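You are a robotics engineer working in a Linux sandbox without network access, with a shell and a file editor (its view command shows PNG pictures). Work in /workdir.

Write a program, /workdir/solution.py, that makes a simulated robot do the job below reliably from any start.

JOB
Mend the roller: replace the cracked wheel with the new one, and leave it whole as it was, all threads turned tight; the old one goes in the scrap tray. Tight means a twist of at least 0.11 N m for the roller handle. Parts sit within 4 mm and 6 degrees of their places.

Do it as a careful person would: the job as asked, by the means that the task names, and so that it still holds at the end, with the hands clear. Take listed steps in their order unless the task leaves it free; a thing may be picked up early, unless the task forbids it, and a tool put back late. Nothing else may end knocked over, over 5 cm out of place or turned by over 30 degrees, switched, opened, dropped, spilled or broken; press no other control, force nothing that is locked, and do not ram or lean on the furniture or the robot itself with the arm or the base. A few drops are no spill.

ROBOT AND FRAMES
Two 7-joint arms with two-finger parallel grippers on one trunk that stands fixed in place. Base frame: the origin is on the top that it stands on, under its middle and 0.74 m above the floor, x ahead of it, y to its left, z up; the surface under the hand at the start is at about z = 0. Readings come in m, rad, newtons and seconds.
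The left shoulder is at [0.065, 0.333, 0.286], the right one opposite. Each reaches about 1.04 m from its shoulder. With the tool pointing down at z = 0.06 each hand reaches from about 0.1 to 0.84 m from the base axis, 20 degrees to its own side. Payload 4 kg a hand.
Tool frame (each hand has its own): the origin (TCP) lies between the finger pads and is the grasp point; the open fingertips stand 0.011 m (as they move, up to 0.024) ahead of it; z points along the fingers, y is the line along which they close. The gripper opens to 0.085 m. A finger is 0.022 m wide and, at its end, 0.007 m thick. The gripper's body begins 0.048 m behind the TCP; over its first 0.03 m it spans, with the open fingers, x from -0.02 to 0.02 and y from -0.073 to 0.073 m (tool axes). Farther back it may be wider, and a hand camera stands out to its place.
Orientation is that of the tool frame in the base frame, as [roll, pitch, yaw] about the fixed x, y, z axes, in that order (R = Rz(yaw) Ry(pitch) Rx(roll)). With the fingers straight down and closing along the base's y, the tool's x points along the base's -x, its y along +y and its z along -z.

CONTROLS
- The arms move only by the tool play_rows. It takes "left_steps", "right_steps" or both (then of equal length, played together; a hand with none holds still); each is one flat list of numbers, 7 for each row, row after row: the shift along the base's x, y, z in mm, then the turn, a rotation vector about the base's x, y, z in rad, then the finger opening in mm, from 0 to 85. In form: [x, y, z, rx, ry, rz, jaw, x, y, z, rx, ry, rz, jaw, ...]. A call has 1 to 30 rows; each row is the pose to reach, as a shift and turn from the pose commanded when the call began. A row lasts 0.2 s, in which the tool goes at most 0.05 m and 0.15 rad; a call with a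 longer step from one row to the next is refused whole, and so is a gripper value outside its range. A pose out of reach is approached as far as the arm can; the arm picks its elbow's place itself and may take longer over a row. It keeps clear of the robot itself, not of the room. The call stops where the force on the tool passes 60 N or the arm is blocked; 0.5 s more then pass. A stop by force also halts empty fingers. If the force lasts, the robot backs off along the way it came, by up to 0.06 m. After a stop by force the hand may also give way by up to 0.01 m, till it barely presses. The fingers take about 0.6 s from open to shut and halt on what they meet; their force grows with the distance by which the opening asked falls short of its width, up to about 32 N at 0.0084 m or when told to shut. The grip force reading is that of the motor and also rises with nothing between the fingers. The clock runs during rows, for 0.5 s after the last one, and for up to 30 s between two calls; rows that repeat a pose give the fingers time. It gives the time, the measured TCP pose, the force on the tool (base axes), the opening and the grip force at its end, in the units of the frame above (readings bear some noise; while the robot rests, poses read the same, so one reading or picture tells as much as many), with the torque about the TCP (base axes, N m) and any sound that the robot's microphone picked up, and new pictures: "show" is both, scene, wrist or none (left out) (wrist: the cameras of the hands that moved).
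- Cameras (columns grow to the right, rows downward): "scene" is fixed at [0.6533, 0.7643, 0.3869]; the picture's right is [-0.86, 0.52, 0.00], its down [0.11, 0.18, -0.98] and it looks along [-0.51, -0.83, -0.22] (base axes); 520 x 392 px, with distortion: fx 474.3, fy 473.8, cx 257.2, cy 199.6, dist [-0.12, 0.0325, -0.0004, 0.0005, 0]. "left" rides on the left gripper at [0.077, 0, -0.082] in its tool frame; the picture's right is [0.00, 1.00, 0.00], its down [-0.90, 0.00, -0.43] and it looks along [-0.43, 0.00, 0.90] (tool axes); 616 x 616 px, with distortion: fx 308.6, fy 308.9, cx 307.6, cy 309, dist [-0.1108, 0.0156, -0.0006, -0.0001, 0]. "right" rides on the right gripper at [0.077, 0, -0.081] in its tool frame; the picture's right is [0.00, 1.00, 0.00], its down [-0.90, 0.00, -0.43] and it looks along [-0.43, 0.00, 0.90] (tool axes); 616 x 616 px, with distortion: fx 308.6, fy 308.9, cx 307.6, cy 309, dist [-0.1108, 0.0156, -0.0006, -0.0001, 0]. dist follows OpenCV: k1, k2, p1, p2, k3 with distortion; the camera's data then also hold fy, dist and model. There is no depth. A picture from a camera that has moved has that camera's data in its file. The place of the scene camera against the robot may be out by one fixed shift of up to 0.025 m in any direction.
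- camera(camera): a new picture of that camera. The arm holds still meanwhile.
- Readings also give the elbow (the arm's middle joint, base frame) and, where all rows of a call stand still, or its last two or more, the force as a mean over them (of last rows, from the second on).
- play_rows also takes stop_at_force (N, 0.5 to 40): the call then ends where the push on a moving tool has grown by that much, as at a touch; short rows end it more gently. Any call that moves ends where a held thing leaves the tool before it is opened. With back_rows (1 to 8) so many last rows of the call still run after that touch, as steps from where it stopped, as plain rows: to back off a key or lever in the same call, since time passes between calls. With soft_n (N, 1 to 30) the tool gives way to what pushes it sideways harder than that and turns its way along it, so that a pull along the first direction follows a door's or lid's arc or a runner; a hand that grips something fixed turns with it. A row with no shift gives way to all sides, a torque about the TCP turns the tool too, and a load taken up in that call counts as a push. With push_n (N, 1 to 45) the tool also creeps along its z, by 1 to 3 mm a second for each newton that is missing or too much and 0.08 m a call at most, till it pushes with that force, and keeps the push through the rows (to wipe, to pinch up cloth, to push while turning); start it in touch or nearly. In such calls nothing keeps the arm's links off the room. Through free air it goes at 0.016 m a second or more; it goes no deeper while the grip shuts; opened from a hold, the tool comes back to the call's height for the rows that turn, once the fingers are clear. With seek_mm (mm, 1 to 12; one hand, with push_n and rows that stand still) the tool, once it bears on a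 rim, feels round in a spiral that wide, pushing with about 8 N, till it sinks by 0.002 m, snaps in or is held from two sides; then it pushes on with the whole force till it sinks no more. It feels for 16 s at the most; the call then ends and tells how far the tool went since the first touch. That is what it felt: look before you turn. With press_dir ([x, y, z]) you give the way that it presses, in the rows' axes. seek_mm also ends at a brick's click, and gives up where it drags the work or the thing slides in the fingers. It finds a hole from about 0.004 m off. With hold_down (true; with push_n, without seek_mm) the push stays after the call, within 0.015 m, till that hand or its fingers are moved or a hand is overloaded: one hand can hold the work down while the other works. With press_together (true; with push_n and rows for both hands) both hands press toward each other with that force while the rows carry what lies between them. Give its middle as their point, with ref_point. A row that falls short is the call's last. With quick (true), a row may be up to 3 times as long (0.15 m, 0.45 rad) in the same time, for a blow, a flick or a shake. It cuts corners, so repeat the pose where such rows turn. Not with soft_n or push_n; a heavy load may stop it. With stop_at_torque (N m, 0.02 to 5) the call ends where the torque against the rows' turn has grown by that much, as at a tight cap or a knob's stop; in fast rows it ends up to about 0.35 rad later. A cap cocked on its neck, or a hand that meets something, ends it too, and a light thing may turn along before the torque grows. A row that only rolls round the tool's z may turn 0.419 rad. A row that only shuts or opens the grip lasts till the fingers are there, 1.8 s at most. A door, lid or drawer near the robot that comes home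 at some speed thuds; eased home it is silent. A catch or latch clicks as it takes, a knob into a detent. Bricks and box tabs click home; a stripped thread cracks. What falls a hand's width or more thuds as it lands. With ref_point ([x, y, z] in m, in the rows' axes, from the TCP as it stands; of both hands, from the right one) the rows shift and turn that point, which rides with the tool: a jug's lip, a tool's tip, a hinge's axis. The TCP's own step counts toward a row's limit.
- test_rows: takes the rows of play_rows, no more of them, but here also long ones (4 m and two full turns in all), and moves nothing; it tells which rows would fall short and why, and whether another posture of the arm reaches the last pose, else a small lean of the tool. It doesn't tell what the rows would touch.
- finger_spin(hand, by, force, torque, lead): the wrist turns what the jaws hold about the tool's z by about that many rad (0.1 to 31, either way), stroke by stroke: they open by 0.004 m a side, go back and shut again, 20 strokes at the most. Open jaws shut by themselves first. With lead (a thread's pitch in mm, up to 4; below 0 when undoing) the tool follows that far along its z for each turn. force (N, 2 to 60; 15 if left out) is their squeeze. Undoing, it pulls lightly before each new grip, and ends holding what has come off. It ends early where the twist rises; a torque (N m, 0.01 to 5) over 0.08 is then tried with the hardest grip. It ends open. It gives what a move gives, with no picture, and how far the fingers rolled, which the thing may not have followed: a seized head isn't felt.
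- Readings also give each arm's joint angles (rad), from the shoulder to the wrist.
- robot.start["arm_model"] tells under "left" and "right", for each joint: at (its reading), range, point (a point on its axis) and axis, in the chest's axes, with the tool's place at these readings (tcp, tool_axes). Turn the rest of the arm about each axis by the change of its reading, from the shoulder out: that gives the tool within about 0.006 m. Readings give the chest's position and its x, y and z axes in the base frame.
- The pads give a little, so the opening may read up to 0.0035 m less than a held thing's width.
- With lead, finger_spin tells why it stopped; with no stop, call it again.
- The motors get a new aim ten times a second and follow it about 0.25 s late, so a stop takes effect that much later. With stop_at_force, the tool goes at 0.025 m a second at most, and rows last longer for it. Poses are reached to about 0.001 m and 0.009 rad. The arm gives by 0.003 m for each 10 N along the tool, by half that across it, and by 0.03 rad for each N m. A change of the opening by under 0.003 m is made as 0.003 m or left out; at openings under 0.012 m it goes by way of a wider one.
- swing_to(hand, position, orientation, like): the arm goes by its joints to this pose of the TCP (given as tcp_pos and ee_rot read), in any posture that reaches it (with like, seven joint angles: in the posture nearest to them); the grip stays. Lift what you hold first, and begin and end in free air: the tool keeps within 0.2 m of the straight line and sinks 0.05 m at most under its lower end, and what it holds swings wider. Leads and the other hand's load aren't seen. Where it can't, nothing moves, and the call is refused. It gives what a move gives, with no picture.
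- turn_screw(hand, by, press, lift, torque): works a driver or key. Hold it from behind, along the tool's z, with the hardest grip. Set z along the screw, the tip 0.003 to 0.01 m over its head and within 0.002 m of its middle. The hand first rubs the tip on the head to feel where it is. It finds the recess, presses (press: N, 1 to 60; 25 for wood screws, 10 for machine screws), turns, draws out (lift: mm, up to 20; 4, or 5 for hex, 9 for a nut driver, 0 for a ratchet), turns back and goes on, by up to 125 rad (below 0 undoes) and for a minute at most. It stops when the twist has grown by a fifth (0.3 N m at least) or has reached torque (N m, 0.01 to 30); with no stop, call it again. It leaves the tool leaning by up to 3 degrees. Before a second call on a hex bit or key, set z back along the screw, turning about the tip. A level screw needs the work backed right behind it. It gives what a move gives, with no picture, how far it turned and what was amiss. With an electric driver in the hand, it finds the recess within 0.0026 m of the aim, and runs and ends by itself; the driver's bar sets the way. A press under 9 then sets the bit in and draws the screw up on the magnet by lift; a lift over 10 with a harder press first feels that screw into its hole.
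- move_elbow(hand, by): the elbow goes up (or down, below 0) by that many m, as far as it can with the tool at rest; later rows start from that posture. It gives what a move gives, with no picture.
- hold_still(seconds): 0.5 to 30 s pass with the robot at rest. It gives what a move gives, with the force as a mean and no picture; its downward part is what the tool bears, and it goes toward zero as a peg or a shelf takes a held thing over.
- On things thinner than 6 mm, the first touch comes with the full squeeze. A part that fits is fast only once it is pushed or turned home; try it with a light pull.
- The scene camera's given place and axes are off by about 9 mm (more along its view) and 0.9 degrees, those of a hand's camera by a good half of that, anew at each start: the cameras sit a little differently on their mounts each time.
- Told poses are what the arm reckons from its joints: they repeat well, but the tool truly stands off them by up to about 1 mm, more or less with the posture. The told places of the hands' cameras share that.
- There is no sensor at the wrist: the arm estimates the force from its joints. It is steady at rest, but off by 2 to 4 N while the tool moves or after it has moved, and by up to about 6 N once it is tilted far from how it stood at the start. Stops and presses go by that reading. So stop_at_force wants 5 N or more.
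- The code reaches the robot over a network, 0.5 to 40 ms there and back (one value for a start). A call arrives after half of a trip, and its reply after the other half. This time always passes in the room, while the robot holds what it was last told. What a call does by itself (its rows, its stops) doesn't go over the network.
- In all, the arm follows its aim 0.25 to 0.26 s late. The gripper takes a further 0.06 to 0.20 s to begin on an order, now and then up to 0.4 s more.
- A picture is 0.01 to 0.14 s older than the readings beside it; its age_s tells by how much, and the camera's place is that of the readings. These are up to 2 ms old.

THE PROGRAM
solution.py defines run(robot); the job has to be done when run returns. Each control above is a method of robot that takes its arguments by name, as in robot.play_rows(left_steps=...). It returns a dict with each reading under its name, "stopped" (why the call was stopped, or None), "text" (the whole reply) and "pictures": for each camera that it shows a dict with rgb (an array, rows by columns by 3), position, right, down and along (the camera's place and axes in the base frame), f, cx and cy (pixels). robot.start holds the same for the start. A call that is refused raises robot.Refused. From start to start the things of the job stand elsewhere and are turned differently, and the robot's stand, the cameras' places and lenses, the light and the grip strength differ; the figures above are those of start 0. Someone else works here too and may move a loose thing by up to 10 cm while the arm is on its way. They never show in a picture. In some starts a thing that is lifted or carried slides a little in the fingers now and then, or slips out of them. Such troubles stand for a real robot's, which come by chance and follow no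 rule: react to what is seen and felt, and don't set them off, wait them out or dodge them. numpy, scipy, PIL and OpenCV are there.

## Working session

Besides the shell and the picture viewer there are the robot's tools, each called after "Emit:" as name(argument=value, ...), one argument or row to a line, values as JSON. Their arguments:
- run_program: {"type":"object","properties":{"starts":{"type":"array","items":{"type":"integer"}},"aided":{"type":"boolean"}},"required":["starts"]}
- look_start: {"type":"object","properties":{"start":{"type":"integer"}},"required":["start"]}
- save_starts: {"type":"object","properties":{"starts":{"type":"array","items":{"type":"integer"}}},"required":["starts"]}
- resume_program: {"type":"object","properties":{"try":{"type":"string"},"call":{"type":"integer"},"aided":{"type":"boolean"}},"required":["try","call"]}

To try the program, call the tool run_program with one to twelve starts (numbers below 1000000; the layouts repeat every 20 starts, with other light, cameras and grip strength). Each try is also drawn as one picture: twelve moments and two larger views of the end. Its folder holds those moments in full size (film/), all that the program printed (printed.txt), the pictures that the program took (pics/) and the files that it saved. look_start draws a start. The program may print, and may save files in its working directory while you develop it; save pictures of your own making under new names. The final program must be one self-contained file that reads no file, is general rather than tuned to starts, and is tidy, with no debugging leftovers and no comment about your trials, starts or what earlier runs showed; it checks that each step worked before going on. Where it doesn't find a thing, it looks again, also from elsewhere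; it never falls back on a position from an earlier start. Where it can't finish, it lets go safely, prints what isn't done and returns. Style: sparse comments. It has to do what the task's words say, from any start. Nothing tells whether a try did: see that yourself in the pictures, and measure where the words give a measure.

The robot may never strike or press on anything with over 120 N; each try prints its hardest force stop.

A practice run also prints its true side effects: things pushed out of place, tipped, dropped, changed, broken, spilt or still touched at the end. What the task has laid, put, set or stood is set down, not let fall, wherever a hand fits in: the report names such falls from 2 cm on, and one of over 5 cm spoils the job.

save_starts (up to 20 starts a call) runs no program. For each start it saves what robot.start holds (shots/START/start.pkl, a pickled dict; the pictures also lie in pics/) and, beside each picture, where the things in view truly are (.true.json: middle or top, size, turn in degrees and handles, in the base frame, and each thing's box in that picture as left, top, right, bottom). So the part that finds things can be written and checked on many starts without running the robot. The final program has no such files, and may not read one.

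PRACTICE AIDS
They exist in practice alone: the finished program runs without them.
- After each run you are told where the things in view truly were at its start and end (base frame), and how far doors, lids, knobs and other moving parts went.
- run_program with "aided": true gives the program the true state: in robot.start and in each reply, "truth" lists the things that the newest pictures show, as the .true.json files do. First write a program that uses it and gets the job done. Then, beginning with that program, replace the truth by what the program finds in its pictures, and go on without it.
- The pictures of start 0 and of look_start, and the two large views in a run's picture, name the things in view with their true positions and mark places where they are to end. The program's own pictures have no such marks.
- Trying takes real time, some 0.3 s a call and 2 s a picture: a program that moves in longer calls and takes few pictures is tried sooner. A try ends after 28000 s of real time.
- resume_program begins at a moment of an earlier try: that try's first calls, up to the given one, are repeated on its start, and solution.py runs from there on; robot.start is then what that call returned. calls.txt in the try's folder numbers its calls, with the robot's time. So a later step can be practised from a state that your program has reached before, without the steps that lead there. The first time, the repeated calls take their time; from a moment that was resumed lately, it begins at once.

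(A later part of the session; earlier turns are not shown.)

```bash
cd /workdir; sed -n 1,420p dev/c_job.py
```

```text
FOUND = 0.5
WHEEL_TURNS = [about(z=a) for a in rad(np.arange(0, 36, 3))]


class Job:
    def __init__(self, robot):
        self.robot, self.room = robot, Room()
        self.room.arms = self.arms = [Arm(robot, side, self.room) for side in ('left', 'right')]
        self.main, self.lean, self.yaw = None, np.zeros(3), 0.0
        self.handle = Part('handle', HANDLE, HANDLE_SEAT)
        self.stack = [Part('spacer', SPACER, z) if k % 2 else Part('wheel', WHEEL, z) for k, z in enumerate(SEATS)]
        self.left_to_do = ['find the roller and the parts']

    def mend(self):
        self.find_roller()
        cracked = self.read_stack()
        level_of = self.stack.index(cracked)
        new = Part('new wheel', WHEEL, cracked.seat)
        above = self.stack[level_of + 1:]
        self.locate_tray(self.room.axle, 0.4)
        self.search(new, self.room.axle)
        self.room.parts.append(new)
        steps = [(f'take off the {part.name}', self.park, part) for part in [self.handle] + above[::-1]]
        steps += [('put the cracked wheel in the tray', self.scrap, cracked)]
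        steps += [(f'put on the {part.name}', self.mount, part) for part in [new] + above]
        steps += [('screw the handle on tight', self.screw_on, self.handle)]
        for k, (_, step, part) in enumerate(steps):
            self.left_to_do = [text for text, _, _ in steps[k:]]
            self.persist(step, part)
        self.left_to_do = []

    def persist(self, step, part):
        for _ in range(7):
            try:
                return step(part)
            except Astray as trouble:
                print(f'{trouble}; looking again')
                self.recover(part)
        raise Failed(f'the {part.name} went astray too often')

    # Choosing and placing the arms

    def other(self, arm):
        return self.arms[1 - self.arms.index(arm)]

    def use(self, arm, place):
        """Gets the other hand out of the way of work between the roller and the place."""
        idle = self.other(arm)
        lane = np.concatenate([np.linspace(start[:2], place[:2], 6) for start in (arm.shoulder, self.room.axle)]
                              + [np.linspace(arm.shoulder[:2], self.room.axle[:2], 6)])

        def crowding(pose):
            return 12 * max(0, 0.36 - norm(lane - pose[:2], axis=1).min()) + 3 * max(0, 0.5 - apart(pose, self.room.axle))

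        options = []
        for bearing in rad(np.arange(-90, 91, 10)):
            for radius in (0.26, 0.32, 0.42):
                for side in (-2.4, 2.4):
                    pose = np.r_[at(idle.shoulder + radius * level(bearing), 0.42), 0, 0, bearing + side]
                    options.append((crowding(pose) + 0.2 * abs(bearing), [pose]))
        best = idle.ranked(options)
        if best and (crowding(idle.pose) > crowding(best[0][1][0]) + 0.4 or idle.pose[2] < 0.3):
            idle.reach(options)
        return arm

    def viewpoints(self, arm, target, height, avoid=None):
        options = []
        outward = heading(target[:2] - arm.shoulder[:2])
        for slant, side in [(0, 0)] + [(slant, side) for slant in (0.35, 0.7) for side in circle(6)]:
            lens = at(target, height) - slant * (height - target[2]) * level(outward + side)
            ray = np.c_[np.linspace(target + 0.03 * UP, lens, 16)[1:], np.zeros(15)]
            cost = slant + 40 * max(0, 0.025 - gaps(ray, self.room.columns(arm)).min())
            cost += 3 * (avoid is not None and apart(lens, avoid) < 0.1)
            for azimuth in circle(12):
                for tilt in rad([0, 15, 30]):
                    axes = axes_of([0, 0, 0, 0, tilt, azimuth])
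                    ahead = (target - lens) @ axes
                    pitch = np.arctan2(-ahead[0], ahead[2]) - arm.LENS_PITCH
                    if -0.5 < pitch < -0.05 and abs(ahead[1] / ahead[2]) < 0.75:
                        options.append((cost + 0.5 * abs(pitch + 0.25), [np.r_[lens - axes @ arm.LENS, 0, tilt, azimuth]]))
        return options

    def view_of(self, arm, target, height=0.42, avoid=None):
        """A picture of the target from above the things on the table, or None if the hand cannot get there."""
        if arm.jaw and arm.jaw < 0.07:
            arm.set_jaw(0.085)
        if arm.reach(self.viewpoints(arm, target, height, avoid)) is None:
            return None
        return self.without_known(arm, arm.look())

    def without_known(self, arm, view):
        if arm.load:
            view.hide(arm.pose[:3] + (arm.load.offset + 1.25 * arm.load.shape.corners @ arm.load.attitude.T) @ arm.axes.T)
        return view

    def sweep(self, near, within):
        """Views of the table, spreading out from a place."""
        targets = [at(near, 0) + (x, y, 0) for x in np.arange(-4, 5) * 0.2 for y in np.arange(-4, 5) * 0.2]
        for target in sorted(targets, key=lambda t: apart(t, near) + 0.3 * apart(t, self.main.pose)):
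            close = norm(GRID - target[:2], axis=2) < 0.14
            if apart(target, near) > within or (apart(target, near) > 0.01 and not self.room.space[close].max(initial=0) > 0.02):
                continue
            for arm in (self.main, self.other(self.main)):
                best = arm.ranked(self.viewpoints(arm, target, 0.42))
                view = self.view_of(self.use(arm, target), target) if best and best[0][0] < 3 else None
                if view:
                    self.room.learn(view)
                    yield arm, view
                    break

    # Finding things

    def find_roller(self):
        start = self.robot.start['pictures']
        self.views = [arm.view(start[arm.side]) for arm in self.arms]
        scene = View(start['scene'], Camera(start['scene']))
        tried = []
        for turn in range(6):
            guesses = [g for g in roller_sightings(self.views + [scene]) if all(apart(g, t) > 0.03 for t in tried)]
            self.room.axle = at(guesses[0], 0) if guesses else np.array([0.35, 0.0, 0.0])
            self.main = min(self.arms, key=lambda arm: abs(apart(arm.shoulder, self.room.axle) - 0.45))
            for view in self.views:
                self.room.learn(view)
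            if guesses and self.measure_roller():
                return
            tried += guesses[:1]
            arm = self.arms[turn % 2]
            target = at(arm.shoulder + 0.3 * level((turn // 2 - 1) * 0.8), 0.15)
            self.views += filter(None, [self.view_of(arm, target, 0.5)])
        raise Failed('the roller was not found')

    def measure_roller(self):
        """Fits the handle from several sides, which also tells how the hand's camera truly sits."""
        arm = self.use(self.main, self.room.axle)
        self.handle.centre, self.handle.on_axle, self.room.parts = at(self.room.axle, HANDLE_SEAT), True, [self.handle]
        for _ in range(2):
            view = self.view_of(arm, self.handle.centre, 0.46)
            seen = [g for g in roller_sightings([view]) if apart(g, self.room.axle) < 0.2] if view else []
            if not seen:
                return False
            self.room.axle, before = at(seen[0], 0), self.room.axle
            self.handle.centre = at(self.room.axle, HANDLE_SEAT)
            if apart(before, self.room.axle) < 0.03:
                break
        self.main = min(self.arms, key=lambda arm: abs(apart(arm.shoulder, self.room.axle) - 0.45))
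        views = [view] if arm is self.main else []
        arm = self.use(self.main, self.room.axle)
        outward, fit = heading(self.room.axle - arm.shoulder), None
        for plan in (((0.33, 30, 0), (0.305, 0, -80), (0.305, 0, 80)), ((0.27, 0, 40), (0.27, 25, -40), (0.28, 0, -130))):
            for z, tilt, side in plan:
                options = [(abs(turn) / 60 + abs(lean) / 20 + 10 * back,
                            [np.r_[at(self.room.axle - back * level(outward), z), 0, rad(tilt + lean), outward + rad(side + turn)]])
                           for turn in range(-60, 61, 15) for lean in (-15, 0, 15) for back in (0, 0.03) if z > 0.3 or not back]
                if arm.reach(options):
                    views.append(arm.look())
            arm.camera.mount = np.zeros(6)
            fit = Fit(HANDLE, views, self.handle.centre, [np.eye(3)], [0.01, 0.01, 0.0003, 0.005, 0.005, 1e-4], 0.02, True) \
                if len(views) > 2 else None
            if not fit or fit.quality < 0.6:
                return False
            self.handle.take(fit, True)
            self.room.axle = at(fit.centre, 0)
        arm.camera.mount, arm.camera.calibrated = fit.mount, True
        self.close_views = views
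        self.views += views
        for view in views:
            self.room.learn(view)
        return True

    def read_stack(self):
        """Measures how the spikes are turned, and picks out the cracked wheel by its brown colour."""
        for view in self.close_views:
            view.hide(self.handle.corners(1.05))
        fit = Fit(WHEEL, self.close_views, self.axle_at(SEATS[-1]), WHEEL_TURNS, [0.001, 0.001, 0.001, 0.005, 0.005, 0.1], 0.001)
        if fit.quality < 0.35:
            raise Failed('the wheels on the roller were not made out')
        self.yaw = fit.yaw
        spikes = np.array([level(self.yaw + k * SPIKE_STEP) for k in range(10)])
        brownness = {}
        for part in self.stack:
            part.centre, part.turn, part.on_axle = self.axle_at(part.seat), about(z=self.yaw), True
            if part.shape is WHEEL:
                tones = [0.0]
                for view in self.close_views:
                    toward = (view.place - part.centre) / norm(view.place - part.centre)
                    uv = view.pixels(part.centre + 0.002 * UP + 0.023 * spikes[spikes @ toward > 0.15])
                    tones += list(map_coordinates(view.contrast(0, 2), [uv[:, 1], uv[:, 0]], order=1)[view.shows(uv)])
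                brownness[part] = np.mean(tones)
        cracked = max(brownness, key=brownness.get)
        if brownness[cracked] < 0.1:
            raise Failed('no cracked wheel was seen')
        cracked.name, cracked.cracked = 'cracked wheel', True
        self.room.parts += self.stack
        return cracked

    def axle_at(self, z):
        return at(self.room.axle + self.lean * (z - 0.025), z)

    def locate_tray(self, near, within):
        found = find_tray(self.views, near, within)
        views = self.sweep(near, within + 0.2)
        while found is None:
            _, view = next(views, (None, None))
            if view is None:
                raise Failed('the scrap tray was not found')
            found = find_tray([view], view.place, 0.25)
        self.room.tray = found

    def fit_resting(self, part, views, place, slack, known=False):
        """The best fit of a part at rest on the table near the place; a handle or spacer may lie on its side."""
        shape, calibrate = part.shape, not views[0].camera.calibrated and len(views) > 1
        floor = TRAY_FLOOR if self.room.in_tray(place, 0.01) else 0.0
        guesses = [(shape.half, WHEEL_TURNS if shape is WHEEL else [np.eye(3)], [slack, slack, 0.0005, 0.03, 0.03, 0.1])]
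        if shape is not WHEEL:
            guesses.append((shape.radius - 0.001 * (shape is HANDLE), [about(y=np.pi / 2, z=a) for a in circle(36)],
                            [0.0005, slack, slack, 0.2, 0.04, 0.001]))
        fits = []
        for z, turns, spread in guesses:
            if not fits or not known or fits[0].quality < 0.85:
                fits.append(Fit(shape, views, at(place, floor + z), turns, spread, slack, calibrate))
        fit = max(fits, key=lambda f: f.quality)
        if shape is WHEEL:
            uv = views[0].pixels(fit.centre + lathe([(13, 6)], 16) @ fit.turn.T, fit.mount)
            brown = np.median(map_coordinates(views[0].contrast(0, 2), [uv[:, 1], uv[:, 0]], order=1)) > 0.18
            fit.quality *= brown == part.cracked
        return fit

    def search(self, part, near):
        """Finds a loose part: a sighting counts once a second view, from elsewhere, agrees with it."""
        part.centre, part.on_axle = None, False
        recent = [(self.main, view) for view in self.views if view.camera is self.main.camera]
        self.views = []
        for arm, view in itertools.chain(recent, self.sweep(near, 0.75)):
            for guess in peaks(likeness(part.shape, view), 1)[:6]:
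                if apart(guess, self.room.axle) < 0.045 or gaps(np.r_[guess, 0.01, 0], self.room.trunk()) < 0:
                    continue
                fit = self.fit_resting(part, [view], guess, 0.02 if part.shape is HANDLE else 0.006)
                if fit.quality < FOUND or any(other.shape is part.shape and other.centre is not None and not other.on_axle
                                              and apart(other.centre, fit.centre) < 0.018 for other in self.room.parts):
                    continue
                second = self.view_of(self.use(arm, fit.centre), at(fit.centre, 0), avoid=view.place)
                fit = self.fit_resting(part, [view, second], fit.centre, 0.006 if arm.camera.calibrated else 0.015) if second else fit
                if fit.quality >= FOUND:
                    self.room.learn(second or view)
                    return part.take(fit, False)
        raise Failed(f'the {part.name} was not found')

    def fit_on_axle(self, part, views, z):
        fit = Fit(part.shape, views, self.axle_at(z), WHEEL_TURNS if part.shape is WHEEL else [np.eye(3)],
                  [0.002, 0.002, 0.003 if part.shape is HANDLE or len(views) > 1 else 0.0003, 0.02, 0.02, 0.1], 0.003)
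        fit.quality *= apart(fit.centre, self.room.axle) < 0.0035
        return fit

    def see_on_axle(self, part, view):
        fit = self.fit_on_axle(part, [view], part.centre[2] if part.shape is HANDLE or not self.seated(part) else part.seat)
        if fit.quality >= FOUND:
            part.take(fit, True)
            self.lean = at(fit.centre - self.room.axle, 0) / (fit.centre[2] - 0.025)
        return fit.quality >= FOUND

    def seated(self, part):
        return part.on_axle and abs(part.centre[2] - part.seat) < 0.0025

    def inspect_axle(self, part):
        """Looks from two sides whether the part is on the axle, and how high."""
        arm, views = self.use(self.main, self.room.axle), []
        part.centre, part.on_axle = self.axle_at(part.seat), True
        z = 0.30 if part.shape is HANDLE else 0.26
        for _ in range(2):
            options = [(2.0 * (bool(views) and abs(wrap(azimuth - arm.pose[5])) < 1.3), [np.r_[at(self.room.axle, z), 0, tilt, azimuth]])
                       for azimuth in circle(18) for tilt in (0, 0.2)]
            if arm.reach(options):
                views.append(arm.look())
        if not views:
            raise Failed('the roller is out of reach')
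        fit = self.fit_on_axle(part, views, part.seat)
        if fit.quality < FOUND:
            heights = np.arange(part.seat + 0.004, STUD_TOP + part.shape.half + 0.005, 0.004)
            fit = max([fit] + [self.fit_on_axle(part, views, z) for z in heights], key=lambda f: f.quality)
        part.on_axle = fit.quality >= FOUND and fit.centre[2] > part.seat - 0.004
        if part.on_axle:
            part.take(fit, True)
            self.lean = at(fit.centre - self.room.axle, 0) / (fit.centre[2] - 0.025)
        else:
            part.centre = None
        return part.on_axle

    def recover(self, part):
        near = self.room.axle if part.centre is None else part.centre
        part.centre = None
        for arm in self.arms:
            if arm.pose[2] < 0.3 and arm.jaw < 0.085:
                arm.set_jaw(0.085 if arm.pose[2] > 0.06 else max(arm.jaw, part.shape.jaw))
                arm.lift(0.29 if apart(arm.pose, self.room.axle) < 0.06 else 0.1)
        if apart(near, self.room.axle) > 0.06 or not self.inspect_axle(part):
            self.search(part, near)

    # Picking up and setting down

    def grasps(self, part):
        """Options of [above, grip, lifted] poses: across two pairs of spikes for a wheel, slanted where that is needed."""
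        shape, axis = part.shape, part.turn[:, 2]
        if part.lying:
            azimuths, tilts = heading(axis) + circle(2), (45, 35)
            azimuths = azimuths[1:] if shape is HANDLE else azimuths
        else:
            azimuths = heading(part.turn[:, 0]) + circle(10) if shape is WHEEL else circle(20)
            deep = part.centre[2] + shape.depth < STUD_TOP - 0.045
            tilts = ((32,) if deep else (0,)) if part.on_axle else (0, 6, -6, 11, -11)
        floor = part.centre[2] - (0.019 if shape is WHEEL else 0.0045) if part.on_axle and shape is not HANDLE else \
            TRAY_FLOOR * self.room.in_tray(part.centre, 0.01) + 0.0008
        options = []
        for azimuth in azimuths:
            for tilt in rad(tilts):
                depth = max(0.0 if part.lying else shape.depth,
                            finger_length(shape.width) + (floor - part.centre[2] + 0.011 * abs(np.sin(tilt))) / np.cos(tilt))
                pose = np.r_[part.centre, 0, tilt, azimuth]
                pose = moved(pose, -depth * axes_of(pose)[:, 2])
                top = max(pose[2] + 0.035, STUD_TOP + 0.04) if part.on_axle else pose[2] + 0.075
                options.append((3 * abs(tilt - rad(tilts[0])), [raised(pose, top), pose]))
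        return options

    def can_grasp(self, arm, part):
        return bool(arm.ranked(self.grasps(part), part, part.shape.jaw))

    def approach(self, arm, part, options=None):
        """Brings the open hand down round the part, after a fresh look from just above it."""
        self.use(arm, part.centre).straighten()
        arm.jaw = max(arm.jaw, part.shape.jaw) if arm.jaw else part.shape.jaw
        way = None
        for _ in range(4):
            chosen = arm.reach((options or self.grasps)(part), part, part.shape.jaw)
            if chosen is None:
                return False
            if way is not None and norm((chosen[1][1] - way[1])[:3]) < 0.006:
                way = chosen[1]
                break
            way = chosen[1]
            if part.on_axle:
                seen = self.see_on_axle(part, arm.look())
            else:
                if not arm.camera.calibrated:
                    self.calibrate(arm, part)
                fit = self.fit_resting(part, [arm.look()], part.centre, 0.012, known=not part.lying)
                seen = fit.quality >= FOUND
                if seen:
                    part.take(fit, False)
            if not seen:
                raise Astray(f'the {part.name} is not where it was')
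        arm.set_jaw(part.shape.jaw)
        arm.go(raised(way[1], way[1][2] + 0.033))
        if not arm.go(way[1], step=0.005, touch=7) and arm.pose[2] > way[1][2] + 0.003:
            raise Astray(f'the fingers met something above the {part.name}')
        return True

    def calibrate(self, arm, part):
        views, start = [arm.look()], arm.pose
        for side, rise in ((1.2, 0.0), (-1.2, 0.02), (0.0, 0.1)):
            options = [(abs(turn), [np.r_[start[:2], start[2] + rise, 0, start[4], start[5] + side + turn]])
                       for turn in np.linspace(-0.8, 0.8, 9)]
            if arm.reach(options):
                views.append(arm.look())
        fit = self.fit_resting(part, views, part.centre, 0.018)
        if fit.quality < FOUND or len(views) < 2:
            raise Astray(f'the {part.name} is not where it was')
        arm.camera.mount, arm.camera.calibrated = fit.mount, True
        part.take(fit, False)
        arm.reach(self.grasps(part), part, part.shape.jaw)

    def hold(self, arm, part):
        part.offset = (part.centre - arm.pose[:3]) @ arm.axes * (1, 0, 1)
        part.attitude, arm.load, arm.jaw = arm.axes.T @ part.turn, part, 0.0

    def pick(self, arm, part):
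        if not self.approach(arm, part):
            return False
        arm.set_jaw(0.0)
        if abs(arm.opening - part.shape.width) > 0.0032:
            arm.set_jaw(part.shape.jaw)
            raise Astray(f'the {part.name} was not gripped squarely')
        self.hold(arm, part)
        if part.on_axle:
            self.draw_off(arm, part)
        else:
            arm.lift(arm.pose[2] + 0.04)
        return True

    def draw_off(self, arm, part):
        clear = arm.pose[2] + STUD_TOP + 0.016 + part.shape.half - part.centre[2]
        for _ in range(3):
            if arm.go(raised(arm.pose, clear), step=0.005, touch=12):
                part.on_axle = False
                return
        self.let_go(arm)
        raise Astray(f'the {part.name} stuck on the axle')

    def let_go(self, arm):
        part, arm.load = arm.load, None
        part.centre, part.turn = arm.pose[:3] + arm.axes @ part.offset, arm.axes @ part.attitude
        arm.set_jaw(min(0.085, part.shape.width + 0.016))

    def placings(self, arm, spots, floor):
        """Options of [above, down] poses that bring the load, nearly upright, down onto the floor at one of the spots."""
        part, options = arm.load, []
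        tip = finger_length(part.shape.width)
        points = np.r_[part.offset + part.shape.corners @ part.attitude.T, [(x, 0, tip) for x in (-0.011, 0.011)]]
        axis = part.attitude[:, 2] * (1 if part.shape is HANDLE else np.sign(part.attitude[0, 2] - part.attitude[2, 2]))
        upright = np.arctan2(axis[0], -axis[2])
        most = rad(2 if part.shape is HANDLE else 36)
        for tilt in np.r_[upright, rad([0, 12, -12, 24, -24, 32])]:
            lean = np.arccos(min(1.0, abs((axes_of([0, 0, 0, 0, tilt, 0]) @ axis)[2])))
            for azimuth in circle(12) if lean < most or tilt == upright else []:
                axes = axes_of([0, 0, 0, 0, tilt, azimuth])
                z = floor - (points @ axes.T)[:, 2].min()
                for cost, spot in spots:
                    pose = np.r_[at(at(spot, 0) - axes @ part.offset, z), 0, tilt, azimuth]
                    options.append((cost + (1 if part.cracked else 4) * lean, [raised(pose, max(0.25, z + 0.21)), pose], spot))
        return options
```

```bash
cd /workdir; sed -n 420,672p dev/c_job.py; cat dev/z_log.py
```

```text
        return options

    def free_spots(self, arms):
        """Bare places near the roller, well apart from everything, that all the given arms reach with ease."""
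        spots = GRID[::8, ::8].reshape(-1, 2)
        spots = spots[norm(spots - self.room.axle[:2], axis=1) < 0.42]
        space = self.room.value(self.room.space, spots)
        gap = gaps(np.c_[spots, np.full(len(spots), 0.01), np.zeros(len(spots))], self.room.columns())
        cost = 4 * norm(spots - self.room.axle[:2], axis=1) + 20 * np.maximum(0.1 - space, 0) + 25 * np.maximum(0.095 - gap, 0)
        for arm in arms:
            cost += 30 * np.maximum(abs(norm(spots - arm.shoulder[:2], axis=1) - 0.48) - 0.17, 0)
        cost[(space < 0.045) | (gap < 0.055) | [self.room.in_tray(spot, 0) for spot in spots]] = np.inf
        return [(cost[i], spots[i]) for i in np.argsort(cost)[:14] if np.isfinite(cost[i])]

    def lower(self, arm, pose, early):
        """Sets the load down by touch and lets go, unless it is stopped too early."""
        arm.go(raised(pose, pose[2] + 0.025), step=0.025)
        arm.go(raised(pose, pose[2] - 0.0005), step=0.003, touch=6)
        if norm((arm.pose - pose)[:3]) > early:
            arm.lift(pose[2] + 0.1)
            return False
        part = arm.load
        self.let_go(arm)
        part.centre[2] = part.shape.half
        part.turn = about(z=heading(part.turn[:, 0]))
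        arm.lift(pose[2] + 0.075)
        return True

    def set_down(self, arm, *also):
        for _ in range(6):
            chosen = arm.reach(self.placings(arm, self.free_spots([arm, *also]), 0.0))
            if chosen is None:
                break
            _, (_, pose), spot = chosen
            view = self.without_known(arm, arm.look())
            bare, seen = view.flat(view.bare(), 0.0)
            patch = norm(GRID - spot, axis=2) < 0.042
            if (seen & patch & (bare < 0.5)).sum() < 40 and self.lower(arm, pose, 0.012):
                return
            self.room.bare[patch] = False
            self.room.space = np.minimum(self.room.space, np.maximum(norm(GRID - spot, axis=2) - 0.03, 0))
        raise Failed(f'no free place for the {arm.load.name}')

    def fetch(self, part):
        """Ends with the part upright in the main hand; the other hand brings it if it lies beyond that one's reach."""
        for _ in range(5):
            arm = next((a for a in (self.main, self.other(self.main)) if self.can_grasp(a, part) and self.pick(a, part)), None)
            if arm is None:
                break
            if arm is self.main and not part.lying:
                return
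            self.set_down(arm, self.main)
        raise Failed(f'the {part.name} is out of reach')

    # The steps of the job

    def park(self, part):
        if part.on_axle:
            if part is self.handle:
                self.unscrew()
            elif not self.pick(self.main, part):
                raise Failed(f'the {part.name} is out of reach')
            self.set_down(self.main)

    def spin(self, by, torque):
        """Twists the handle from a wrist angle that leaves room for the strokes; gives why it stopped."""
        def with_strokes(part):
            return [(cost, way + [way[1] - np.r_[np.zeros(5), np.sign(by) * sweep] for sweep in (0.6, 1.2, 1.8, 2.4, 3.1)])
                    for cost, way in self.grasps(part)]

        arm = self.main
        if not self.approach(arm, self.handle, with_strokes):
            raise Failed('the handle is out of reach')
        stopped = arm.read(self.robot.finger_spin(hand=arm.side, by=by, force=20, lead=1.25 * np.sign(by), torque=torque))
        if 'still held' not in stopped:
            arm.set_jaw(HANDLE.jaw)
            arm.lift(self.handle.centre[2] + 0.056)
        return stopped

    def unscrew(self):
        arm, handle = self.main, self.handle
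        for _ in range(8):
            if 'still held' in self.spin(-12.6, 0.5):
                handle.centre = arm.pose[:3] - HANDLE.depth * UP
                self.hold(arm, handle)
                arm.set_jaw(0.0)
                self.draw_off(arm, handle)
                return self.check_grip(arm, arm.look())
        raise Failed('the handle does not come off')

    def check_grip(self, arm, view):
        """Measures how the load sits in the fingers; tells whether it is held well enough to be threaded."""
        part, shape = arm.load, arm.load.shape
        turn = arm.axes @ part.attitude
        off = wrap(heading(turn.T @ arm.axes[:, 0]), SPIKE_STEP if shape is WHEEL else 1e-6) - heading(turn.T @ arm.axes[:, 0])
        turns = [turn @ about(z=-off) @ about(y=pitch) for pitch in rad([0, -10, 10, -20, 20])]
        fit = Fit(shape, [view], arm.pose[:3] + arm.axes @ part.offset, turns, [0.004, 0.0007, 0.004, 0.04, 0.1, 0.06], 0.008)
        if fit.quality >= 0.6:
            part.offset, part.attitude = (fit.centre - arm.pose[:3]) @ arm.axes, arm.axes.T @ fit.turn
        return fit.quality >= 0.6 and abs(part.attitude[2, 2]) > np.cos(rad(17))

    def tray_placings(self, arm):
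        centre, yaw = self.room.tray
        shifts = [np.array([x, y]) for x in (0, -0.02, 0.02) for y in (0, -0.012, 0.012)]
        return self.placings(arm, [(25 * norm(s), centre + about(z=yaw)[:2, :2] @ s) for s in shifts], TRAY_FLOOR)

    def scrap(self, part):
        for _ in range(5):
            arms = sorted(self.arms, key=lambda a: abs(apart(a.shoulder, self.room.tray[0]) - 0.42) - 0.1 * (a is self.main))
            arm = next((a for a in ([self.main] if part.on_axle else arms) if self.can_grasp(a, part) and self.pick(a, part)), None)
            if arm is None:
                if self.room.in_tray(part.centre, 0.02):
                    return
                break
            if self.drop_off(arm):
                fit = self.fit_resting(part, [arm.look()], part.centre, 0.015)
                if fit.quality < FOUND or not self.room.in_tray(fit.centre, 0.022):
                    raise Astray('the cracked wheel does not lie in the tray')
                return part.take(fit, False)
            self.set_down(arm, self.other(arm))
        raise Failed('the cracked wheel or the tray is out of reach')

    def drop_off(self, arm):
        """Lays the load in the tray, after a fresh look at where the tray stands."""
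        for _ in range(3):
            if apart(arm.shoulder, self.room.tray[0]) > 0.74 and arm is self.main:
                return False
            centre = at(self.room.tray[0], 0)
            view = self.view_of(self.use(arm, centre), centre, 0.38)
            found = find_tray([view], centre, 0.14) if view else None
            if found is None:
                return False
            self.room.tray = found
            chosen = arm.reach(self.tray_placings(arm))
            if chosen is None:
                return False
            view = self.without_known(arm, arm.look())
            found = find_tray([view], centre, 0.14)
            if (found is None or apart(found[0], self.room.tray[0]) < 0.012) and self.lower(arm, chosen[1][1], 0.008):
                return True
        return False

    def threadings(self, part, nudge):
        """Options of [beside, over, entered, home] poses that hold the load upright, spikes in line, over the axle."""
        options = []
        for angle in self.yaw + circle(10) if part.shape is WHEEL else circle(20):
            axes = about(z=angle) @ part.attitude.T

            def holding(centre):
                return pose_of(centre - axes @ part.offset, axes)

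            top = self.axle_at(STUD_TOP) + nudge + part.shape.half * UP
            over, entered = holding(top + 0.005 * UP), holding(top - 0.0075 * UP)
            home = holding(at(self.room.axle, part.seat + 0.0003)) if part.shape is not HANDLE else entered
            beside = moved(over, 0.014 * UP - 0.05 * level(over[5]))
            options.append((0.0, [beside, moved(over, 0.014 * UP), over, entered, raised(home, max(home[2], STUD_TOP - 0.044))]))
        return options

    def thread(self, part):
        """Slides the held part onto the axle and lets go; tells whether it went on."""
        arm = self.use(self.main, self.room.axle)
        below = max((p for p in self.room.parts if p.on_axle), key=lambda p: p.seat)
        reach = 0.0013 if part.shape is HANDLE else 0.0022
        nudges = [np.zeros(3)] * 2 + [size * reach * level(a + size / 2) for size in (1, 2) for a in circle(6)]
        for nudge in nudges:
            part.on_axle = False
            if arm.reach(self.threadings(part, nudge), below) is None:
                return False
            view = arm.look()
            if not self.check_grip(arm, view):
                return False
            self.see_on_axle(below, self.without_known(arm, view))
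            options = self.threadings(part, nudge)
            options = [(2 * abs(wrap(way[1][5] - arm.pose[5])), way[1:]) for _, way in options]
            chosen = arm.reach(options, below)
            if chosen is None:
                return False
            above, over, entered, home = chosen[1]
            if arm.settle(over):
                arm.go(entered, step=0.002, touch=6)
            if arm.pose[2] < entered[2] + 0.003:
                part.on_axle = True
                if part.shape is not HANDLE:
                    arm.go(home, step=0.004, touch=7)
                self.let_go(arm)
                arm.lift(above[2] + (0.01 if part.shape is HANDLE else 0.0))
                return True
            arm.go(above, step=0.008)
        return False

    def put_on(self, part):
        for _ in range(3):
            self.fetch(part)
            if self.thread(part):
                if not self.inspect_axle(part):
                    part.centre = self.room.axle
                    raise Astray(f'the {part.name} did not stay on the axle')
                return
            self.set_down(self.main)
        raise Failed(f'the {part.name} does not go onto the axle')

    def in_place(self, part):
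        return self.seated(part) and (part.shape is not WHEEL or abs(wrap(heading(part.turn[:, 0]) - self.yaw, SPIKE_STEP)) < rad(3))

    def mount(self, part):
        for _ in range(4):
            if self.in_place(part):
                return
            if part.on_axle:
                self.park(part)
            self.put_on(part)
        raise Failed(f'the {part.name} does not sit in its place')

    def screw_on(self, handle):
        for _ in range(3):
            if not handle.on_axle:
                self.put_on(handle)
            for _ in range(6):
                if 'twist' in self.spin(12.6, 0.33) and 'twist' in self.spin(2.0, 0.33):
                    if not self.inspect_axle(handle):
                        raise Astray('the handle is not on the axle')
                    if handle.centre[2] < handle.seat + 0.0012:
                        return
                    break
            self.park(handle)
        raise Failed('the handle does not turn tight')

    def withdraw(self):
        for arm in self.arms:
            try:
                if arm.load:
                    self.set_down(arm)
            except (Failed, Astray):
                pass
            if arm.load:
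                arm.go(raised(arm.pose, 0.02), step=0.005, touch=6)
                self.let_go(arm)
            elif arm.jaw == 0:
                arm.set_jaw(0.085)
            arm.lift(0.3)
            if self.room.axle is not None and apart(arm.pose, self.room.axle) < 0.15:
                self.use(self.other(arm), self.room.axle)


def run(robot):
    job = Job(robot)
    try:
        job.mend()
    except (Failed, Astray, robot.Refused) as trouble:
        print(f'Stopped: {trouble}. Not done: {"; ".join(job.left_to_do)}.')
    else:
        print('The roller is mended and the cracked wheel lies in the scrap tray.')
    job.withdraw()


# ---- development logging ----
import time as _time, traceback as _tb
_S = {'t': 0.0, 'n': 0, 'fits': []}
def _mm(p): return None if p is None else np.round(np.asarray(p, float)[:3] * 1000, 1).tolist()
def _ps(p): return '%s %s' % (_mm(p), np.round(np.degrees(p[3:]), 1).tolist())
def _log(*a): print('%6.1f' % _S['t'], *a)
def _wrap(cls, name, after=None, before=None):
    f = getattr(cls, name)
    def g(self, *a, **k):
        if before: before(self, *a, **k)
        r = f(self, *a, **k)
        if after: after(self, r, *a, **k)
        return r
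    setattr(cls, name, g)
def _read(self, r, reply):
    _S['t'] = reply['time']; self._q = reply[self.side + '_joint angles']; self._f = reply[self.side + '_ft_force']
    short = [l for l in reply.get('text', '').split('\n') if 'short' in l or 'rolled' in l or 'sound' in l or 'heard' in l]
    if r or short: _log('  !', self.side[0], r, short, _ps(self.pose), 'o=%.1f' % (self.opening * 1000), 'f', self._f)
_wrap(Arm, 'read', _read)
_wrap(Arm, 'reach', lambda s, r, o, *a, **k: _log('  reach', s.side[0], len(o), 'NONE' if r is None else 'c=%.2f %s q=%s' % (r[0], _ps(s.pose), np.round(s._q, 1).tolist())))
_wrap(Arm, 'allowed', lambda s, r, w: r or _log('  not allowed', _ps(w[3]), s.robot.test_rows(**s.steps(between(s.pose, w, 0.4, 0.7)))['text'][:200].replace('\n', ' ')))
_wrap(Arm, 'set_jaw', lambda s, r, o: o or _log('  grip %.1f' % (s.opening * 1000), _ps(s.pose)))
for _n in ('park', 'scrap', 'mount', 'screw_on', 'recover', 'search', 'thread', 'set_down', 'drop_off', 'measure_roller', 'withdraw', 'calibrate'):
    _wrap(Job, _n, before=lambda s, *a, _n=_n, **k: _log(_n.upper(), [getattr(x, 'name', None) or getattr(x, 'side', '') for x in a]))
def _save(f, views, tag):
    ims = []
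    for v in views[:3]:
        pts, _ = outline(f.shape, v, f.centre, f.turn); U = v.pixels(f.centre + pts @ f.turn.T, f.mount)
        c = np.clip(v.pixels(f.centre, f.mount).astype(int) - 110, 0, 616 - 220)
        im = v.lens['rgb'].copy()[c[1]:c[1] + 220, c[0]:c[0] + 220].copy()
        for u in (U - c)[::2]: cv2.circle(im, tuple(np.round(u).astype(int).tolist()), 0, (0, 255, 0), -1)
        cv2.putText(im, '%d %s %.2f' % (_S['t'], tag, f.quality), (2, 12), 0, 0.42, (255, 255, 0), 1)
        ims.append(im)
    _S['fits'].append(ims[0])
def _fit(tag):
    def after(s, f, part, views, *a, **k):
        _log('  fit', tag, part.name, len(views), _mm(f.centre), 'yaw %.1f tilt %.1f q=%.2f' % (np.degrees(wrap(f.yaw, SPIKE_STEP)), np.degrees(f.tilt), f.quality), _true(f.centre)); _save(f, views, tag)
    return after
_wrap(Job, 'fit_resting', _fit('rest')); _wrap(Job, 'fit_on_axle', _fit('axle'))
_init = Fit.__init__
def _finit(self, shape, views, *a, **k):
    mounts = [v.camera.mount.copy() for v in views]
    _init(self, shape, views, *a, **k); _S['last'] = (self, views)
    _S.setdefault('dump', []).append(dict(t=_S['t'], shape=[WHEEL, SPACER, HANDLE].index(shape), a=a, k=k, truth=_S.get('truth', []), centre=self.centre.copy(), q=self.quality,
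        views=[(v.place, cv2.imencode('.png', v.usable)[1], m, v.camera.balance) for v, m in zip(views, mounts)]))
Fit.__init__ = _finit
def _grip(s, r, arm, view):
    f, v = _S['last']; p = arm.load
    _log('  in hand', p.name, r, _mm(p.offset), 'axis', np.round(np.degrees(p.attitude[:2, 2]), 1).tolist(), 'yaw %.1f q=%.2f' % (np.degrees(wrap(heading(p.attitude[:, 0]), SPIKE_STEP)), f.quality), _true(f.centre), _mm(f.centre)); _save(f, v, 'hand')
_wrap(Job, 'check_grip', _grip)
_wrap(Job, 'measure_roller', lambda s, r: _log('  roller', r, s.main.side, _mm(s.handle.centre), np.round(s.main.camera.mount * [1e3, 1e3, 1e3, 100, 100, 100], 2).tolist(), 'q=%.2f' % _S['last'][0].quality if 'last' in _S else ''))
_wrap(Job, 'read_stack', lambda s, r: _log('  stack yaw %.1f cracked %.3f q=%.2f' % (np.degrees(s.yaw), r.seat, _S['last'][0].quality)))
_wrap(Job, 'let_go', lambda s, r, arm: _log('  let go', _ps(arm.pose)))
_wrap(Arm, 'straighten', lambda s, r: s._q0 is s._q or _log('  straightened', np.round(s._q0, 1), np.round(s._q, 1), _ps(s.pose)), lambda s: setattr(s, '_q0', s._q))
_ft = find_tray
def find_tray(v, n, w):
    r = _ft(v, n, w); _log('  tray', len(v), r and (_mm(r[0]), round(np.degrees(r[1])))); return r
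_wrap(Room, 'learn', lambda s, r, v: _S.__setitem__('room', s))
def _true(c):
    T = [t for t in _S.get('truth', []) if 'centre' in t and 'axle' not in t['name']]
    if not T: return ''
    t = min(T, key=lambda t: norm(np.array(t['centre']) - c))
    return '| T %s %s %.0f %.0f' % (t['name'][:7], _mm(t['centre']), wrap(t['yaw'], 36), t['tilt'])
class _Robot:
    def __init__(s, r): s._r = r
    def __getattr__(s, k): return getattr(s._r, k)
    def camera(s, **k):
        r = s._r.camera(**k); _S['truth'] = r.get('truth', []); _S['n'] += 1; return r
_run = run
def run(robot):
    t = _time.process_time()
    try: _run(_Robot(robot))
    except Exception: print(_tb.format_exc())
    import pickle; pickle.dump(_S.get('dump', []), open('dump.pkl', 'wb'))
    F = _S['fits']
    while len(F) % 8: F.append(np.zeros((220, 220, 3), np.uint8))
    if F: cv2.imwrite('fits.png', np.vstack([np.hstack(F[i:i + 8]) for i in range(0, len(F), 8)])[:, :, ::-1])
    if 'room' in _S:
        R = _S['room']; cv2.imwrite('room.png', np.uint8(np.dstack([R.open * 90, np.clip(R.space * 2000, 0, 255), R.bare * 120]))[::-1, ::-1])
    print('END sim %.0f cpu %.0f pics %d' % (_S['t'], _time.process_time() - t, _S['n']))
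```

```bash
cd /workdir; cat dev/t_util.py; cat dev/mont.py; ls runs; cut -c1-230 runs/008_start17/printed.txt | head -90
```

```text
import sys, pickle, json, glob, time, os
exec(open('dev/a_vision.py').read())
def truth(s):
    T={}
    for f in glob.glob(f'shots/{s}/pics/*.true.json'):
        for t in json.load(open(f))['things']:
            if 'centre' in t:
                n=t['name']
                if n=='wheel' and t['centre'][2]>0.02: continue
                T[n]=np.array(t['centre'])
    r=T['roller handle']
    if 'scrap tray' not in T: T['scrap tray']=r+[0.02,0.22,0]
    return T
def start_views(s):
    d=pickle.load(open(f'shots/{s}/start.pkl','rb')); V={}
    for k,p in d['pictures'].items():
        v=View(p,Camera(p))
        if k!='scene': v.hide_fingers(np.array(d[k+'_tcp_pos']),about(*d[k+'_ee_rot']),d[k+'_opening'])
        V[k]=v
    return V
def load(run,k,cam,camera,opening=None):
    f=glob.glob(f'runs/{run}*')[0]+f'/pics/{k:03d}_{cam}'
    d=json.load(open(f+'.json')); d['rgb']=cv2.imread(f+'.png')[:,:,::-1].copy()
    v=View(d,camera)
    Rc=np.column_stack([(0,1,0),(-np.cos(rad(25.5)),0,-np.sin(rad(25.5))),(-np.sin(rad(25.5)),0,np.cos(rad(25.5)))])
    v.tool=v.axes@Rc.T; v.tcp=v.place-v.tool@[0.077,0,-0.0815]
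    if opening is not None: v.hide_fingers(v.tcp,v.tool,opening)
    return v
def ids(run,cam): return [int(os.path.basename(f)[:3]) for f in sorted(glob.glob(glob.glob(f'runs/{run}*')[0]+f'/pics/*_{cam}.png'))]
def sheet(ims,cols,name='tmp/m.png'):
    ims=list(ims)
    while len(ims)%cols: ims.append(np.zeros_like(ims[0]))
    cv2.imwrite(name,np.vstack([np.hstack(ims[i:i+cols]) for i in range(0,len(ims),cols)])[:,:,::-1])
def draw(f,v,size=200,zoom=2):
    pts,_=outline(f.shape,v,f.centre,f.turn); U=v.pixels(f.centre+pts@f.turn.T,f.mount)
    c=np.clip(v.pixels(f.centre,f.mount).astype(int)-size//2,0,616-size)
    im=v.lens['rgb'].copy(); im[v.usable==0]//=2; im[...,1][v.usable==0]+=30
    im=cv2.resize(im[c[1]:c[1]+size,c[0]:c[0]+size],None,fx=zoom,fy=zoom,interpolation=cv2.INTER_CUBIC)
    for u in (U-c+0.5)*zoom-0.5: cv2.circle(im,tuple(np.round(u).astype(int).tolist()),0,(0,255,0),-1)
    cv2.putText(im,'%.2f'%f.quality,(3,14),0,0.5,(255,255,0),1)
    return im

def cam_of(s,side,m=None):
    c=Camera(pickle.load(open(f'shots/{s}/start.pkl','rb'))['pictures'][side])
    if m is not None: c.mount=np.r_[np.array(m[:3])/1000,np.array(m[3:])/100]
    return c
import sys,cv2,numpy as np,glob
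# usage: mont.py run cam cols scale x0 y0 x1 y1 ids...
run=glob.glob('runs/%s*'%sys.argv[1])[0]; cam=sys.argv[2]; cols=int(sys.argv[3]); sc=float(sys.argv[4]); x0,y0,x1,y1=map(int,sys.argv[5:9])
ims=[]
ids=sys.argv[9:] or [f.split('/')[-1][:3] for f in sorted(glob.glob(f'{run}/pics/*_{cam}.png'))]
for k in ids:
    im=cv2.imread(f'{run}/pics/{int(k):03d}_{cam}.png')[y0:y1,x0:x1]
    im=cv2.resize(im,None,fx=sc,fy=sc,interpolation=cv2.INTER_CUBIC if sc>1 else cv2.INTER_AREA)
    cv2.putText(im,str(k),(3,16),0,0.55,(0,255,255),2); ims.append(im)
while len(ims)%cols: ims.append(np.zeros_like(ims[0]))
cv2.imwrite('tmp/m.png',np.vstack([np.hstack(ims[i:i+cols]) for i in range(0,len(ims),cols)]))
002_start3
003_start3
004_start3
005_start3
006_start0
006_start15
006_start17
006_start6
007_start3
008_start0
008_start15
008_start17
008_start6
   0.0 MEASURE_ROLLER []
   3.5   reach r 114 c=0.88 [479.2, -405.4, 420.1] [0.3, 0.3, 127.4] q=[0.5, 0.4, 1.1, 1.2, -0.3, 1.8, 2.7]
   6.7   reach l 168 c=0.82 [226.1, -4.4, 360.6] [-0.3, 15.0, -120.3] q=[0.7, 0.1, -0.2, 1.6, -0.2, 1.3, 1.2]
  10.1   reach l 54 c=0.07 [197.8, -45.2, 330.2] [-0.1, 29.9, -70.1] q=[0.7, -0.1, -0.4, 2.0, -0.1, 0.7, 0.1]
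  14.1   reach l 54 c=0.18 [197.5, -46.0, 305.1] [-0.0, -0.1, -150.6] q=[0.9, 0.3, -0.4, 1.6, 0.1, 1.3, 1.3]
  20.9   reach l 54 c=0.29 [198.5, -46.2, 305.2] [-0.0, 0.2, 9.4] q=[1.3, 0.2, 0.1, 1.6, -0.0, 1.3, -1.4]
  24.2   reach l 27 c=0.06 [197.1, -50.7, 269.7] [0.3, -0.1, -30.6] q=[1.2, 0.3, -0.1, 1.7, 0.0, 1.2, -0.7]
  28.3   reach l 27 c=0.13 [197.5, -50.4, 270.2] [-0.2, 25.1, -110.3] q=[0.5, 0.1, -0.5, 2.0, -0.4, 0.8, 1.2]
  32.7   reach l 27 c=0.62 [197.4, -50.9, 279.8] [-0.0, -0.1, -200.5] q=[0.7, 0.3, -0.7, 1.6, 0.2, 1.3, 2.0]
  33.4   roller True left [197.6, -50.6, 229.9] [-1.56, -2.0, -0.87, -0.07, -0.46, -0.25] q=0.97
  33.4   stack yaw 17.8 cracked 0.138 q=0.74
  33.4   tray 9 ([220.0, 170.0], 90)
  33.4 SEARCH ['new wheel', '']
  33.4   fit rest new wheel 1 [78.1, -84.7, 6.0] yaw 7.5 tilt 0.2 q=0.49 | T wheel [81.0, -83.0, 6.0] 7 0
  33.4   fit rest new wheel 1 [81.0, -83.8, 5.9] yaw 3.7 tilt 0.3 q=0.41 | T wheel [81.0, -83.0, 6.0] 7 0
  33.4   fit rest new wheel 1 [80.1, -83.2, 5.9] yaw 6.8 tilt 0.3 q=0.71 | T wheel [81.0, -83.0, 6.0] 7 0
  33.4   not allowed [152.8, -191.6, 338.0] [0.0, 0.0, -150.0] left hand would fall short: row 3, 4 (row 3: the arm would meet the other arm; short by 0.025 m and 0.14 rad; no clear posture reaches the last pose from here; it does
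  44.2   reach l 198 c=0.51 [22.4, -123.0, 337.7] [0.0, -0.2, -150.2] q=[1.3, 0.4, -0.6, 1.3, 0.2, 1.5, 0.8]
  44.9   fit rest new wheel 2 [81.0, -83.7, 6.1] yaw 7.2 tilt 0.2 q=0.73 | T wheel [81.0, -83.0, 6.0] 7 0
  44.9 PARK ['handle']
  47.7   reach l 20 c=0.14 [197.5, -50.5, 285.2] [-0.1, -0.0, -162.0] q=[0.8, 0.3, -0.5, 1.6, 0.2, 1.3, 1.4]
  48.4   fit axle handle 1 [198.0, -50.6, 229.5] yaw 0.0 tilt 0.1 q=1.00 | T roller  [198.0, -50.0, 229.0] -18 0
  49.8   reach l 20 c=0.12 [198.1, -51.4, 285.8] [-0.0, -0.0, -162.0] q=[0.8, 0.3, -0.5, 1.6, 0.2, 1.3, 1.4]
  64.7   ! l it has come off its thread and is still held ['fingers rolled: -4.538'] [199.3, -50.1, 255.5] [0.1, -0.0, 97.6] o=26.0 f [-0.3, -1.5, -3.2]
  65.6   grip 26.0 [199.3, -50.0, 255.3] [0.1, -0.1, 97.6]
  67.8   in hand handle True [-0.3, -0.4, 20.2] axis [0.4, 0.3] yaw 0.1 q=0.98 | T roller  [199.0, -50.0, 259.0] -10 0 [199.1, -50.3, 259.4]
  67.8 SET_DOWN ['left']
  71.9   reach l 336 c=0.83 [263.8, -195.0, 264.8] [-0.2, 0.4, 0.2] q=[1.2, 0.6, -0.1, 1.1, 0.1, 1.4, -1.2]
  75.2   reach l 336 c=0.70 [360.3, -82.2, 265.6] [0.4, 0.4, 0.1] q=[0.9, 0.5, -0.1, 1.3, 0.1, 1.3, -1.0]
  78.9   reach l 336 c=0.82 [136.1, -194.2, 264.6] [-0.2, 0.7, -30.2] q=[1.3, 0.6, -0.2, 1.2, 0.1, 1.3, -1.0]
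  83.0   reach l 336 c=0.82 [360.0, 45.4, 265.7] [0.3, 0.4, -29.7] q=[0.6, 0.3, -0.2, 1.7, 0.1, 1.2, -0.3]
  88.1   reach l 336 c=1.10 [-24.6, -178.1, 265.5] [-0.4, -0.2, -30.3] q=[1.5, 0.6, -0.4, 1.3, 0.2, 1.3, -1.4]
  93.4   reach l 336 c=1.15 [472.8, -18.0, 264.7] [0.3, 0.6, -29.8] q=[0.6, 0.6, -0.2, 1.2, 0.1, 1.4, -0.3]
Stopped: no free place for the handle. Not done: take off the handle; take off the wheel; take off the spacer; take off the wheel; take off the spacer; put the cracked wheel in the tray; put on the new wheel; put on the spacer; pu
  94.1 WITHDRAW []
  94.1 SET_DOWN ['left']
  96.7   reach l 336 c=1.21 [391.4, 173.3, 265.7] [0.2, 0.6, -29.8] q=[0.3, 0.2, -0.2, 1.8, 0.0, 1.2, 0.0]
  99.6   reach l 336 c=1.42 [504.5, 110.0, 264.9] [-0.2, 0.3, -30.3] q=[0.3, 0.5, -0.2, 1.4, 0.1, 1.3, -0.0]
 103.7   reach l 336 c=1.57 [359.6, -179.2, 265.3] [0.1, 0.3, -59.9] q=[0.9, 0.7, -0.3, 0.9, 0.2, 1.5, -0.1]
 104.4   not allowed [199.7, -274.4, 265.3] [0.0, 0.4, -60.0] left hand would fall short: row 3, 4, 5 (row 3: the arm would meet the other arm; short by 0.047 m and 0.0 rad; another posture of the arm reaches the last pose)
 108.5   reach l 336 c=1.64 [375.9, 302.3, 265.3] [0.1, 0.4, -59.9] q=[-0.0, 0.1, -0.1, 1.9, 0.0, 1.1, 1.0]
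 109.2   not allowed [199.7, -274.4, 265.3] [0.0, 0.4, -60.0] left hand would fall short: row 3, 4, 5 (row 3: the arm would meet the other arm; short by 0.039 m and 0.0 rad; another posture of the arm reaches the last pose)
 109.2   not allowed [199.7, -258.4, 265.3] [0.0, 0.4, -60.0] left hand would fall short: row 3, 4, 5 (row 3: the arm would meet the other arm; short by 0.025 m and 0.0 rad; another posture of the arm reaches the last pose)
 109.2   not allowed [199.6, -274.2, 265.3] [0.0, 0.4, -90.0] left hand would fall short: row 3, 4, 5 (row 3: the arm would meet the other arm; short by 0.046 m and 0.035 rad; another posture of the arm reaches the last pose)
 109.2   not allowed [199.8, -274.5, 265.4] [0.0, 0.0, -60.0] left hand would fall short: row 3, 4, 5 (row 3: the arm would meet the other arm; short by 0.04 m and 0.0 rad; another posture of the arm reaches the last pose)
 109.2   not allowed [215.7, -274.4, 265.3] [0.0, 0.4, -60.0] left hand would fall short: row 3, 4, 5 (row 3: the arm would meet the other arm; short by 0.034 m and 0.0 rad; another posture of the arm reaches the last pose)
 113.1   reach l 336 c=1.65 [599.5, 13.4, 265.1] [-0.1, 0.5, -60.3] q=[0.5, 0.8, -0.2, 0.7, 0.1, 1.6, 0.5]
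 113.8   not allowed [199.7, -274.4, 265.3] [0.0, 0.4, -60.0] left hand would fall short: row 3, 4, 5 (row 3: the arm would meet the other arm; short by 0.046 m and 0.0 rad; another posture of the arm reaches the last pose)
 113.8   not allowed [199.7, -258.4, 265.3] [0.0, 0.4, -60.0] left hand would fall short: row 3, 4, 5 (row 3: the arm would meet the other arm; short by 0.033 m and 0.0 rad; another posture of the arm reaches the last pose)
 113.8   not allowed [199.6, -274.2, 265.3] [0.0, 0.4, -90.0] left hand would fall short: row 3, 4, 5 (row 3: the arm would meet the other arm; short by 0.045 m and 0.052 rad; another posture of the arm reaches the last pose)
 113.8   not allowed [199.8, -274.5, 265.4] [0.0, 0.0, -60.0] left hand would fall short: row 3, 4, 5 (row 3: the arm would meet the other arm; short by 0.048 m and 0.0 rad; another posture of the arm reaches the last pose)
 113.8   not allowed [215.7, -274.4, 265.3] [0.0, 0.4, -60.0] left hand would fall short: row 3, 4, 5 (row 3: the arm would meet the other arm; short by 0.034 m and 0.0 rad; another posture of the arm reaches the last pose)
 113.8   not allowed [215.7, -290.4, 265.3] [0.0, 0.4, -60.0] left hand would fall short: row 3, 4, 5 (row 3: the arm would meet the other arm; short by 0.043 m and 0.0 rad; another posture of the arm reaches the last pose)
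 113.8   not allowed [199.8, -258.5, 265.4] [0.0, 0.0, -60.0] left hand would fall short: row 3, 4, 5 (row 3: the arm would meet the other arm; short by 0.035 m and 0.0 rad; another posture of the arm reaches the last pose)
 113.8   not allowed [215.8, -274.5, 265.4] [0.0, 0.0, -60.0] left hand would fall short: row 3, 4, 5 (row 3: the arm would meet the other arm; short by 0.034 m and 0.0 rad; another posture of the arm reaches the last pose)
 113.8   not allowed [200.0, -274.4, 265.3] [0.0, 0.4, -30.0] left hand would fall short: row 3, 4, 5 (row 3: the arm would meet the other arm; short by 0.048 m and 0.052 rad; another posture of the arm reaches the last pose)
 113.8   not allowed [199.6, -258.2, 265.3] [0.0, 0.4, -90.0] left hand would fall short: row 3, 4, 5 (row 3: the arm would meet the other arm; short by 0.032 m and 0.035 rad; another posture of the arm reaches the last pose)
 113.8   not allowed [215.6, -290.2, 265.3] [0.0, 0.4, -90.0] left hand would fall short: row 3, 4, 5 (row 3: the arm would meet the other arm; short by 0.041 m and 0.052 rad; another posture of the arm reaches the last pose)
 113.8   not allowed [199.6, -274.3, 265.4] [0.0, 0.0, -90.0] left hand would fall short: row 3, 4, 5 (row 3: the arm would meet the other arm; short by 0.046 m and 0.052 rad; another posture of the arm reaches the last pose)
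 113.8   reach l 336 NONE
 116.1   ! l stopped in row 5 (left hand): the force on the tool changed by as much as was asked; the commanded pose now lies on the row's line, as far along as the tool got [] [599.3, 13.6, 252.0] [-0.2, 0.5, -60.3] o=26.0 f [-1.
 117.6   ! l  ['heard: thud'] [599.3, 13.6, 252.1] [-0.2, 0.5, -60.3] o=42.9 f [-0.8, -0.9, 0.5]
 117.6   let go [599.3, 13.6, 252.1] [-0.2, 0.5, -60.3]
END sim 119 cpu 16 pics 21
```

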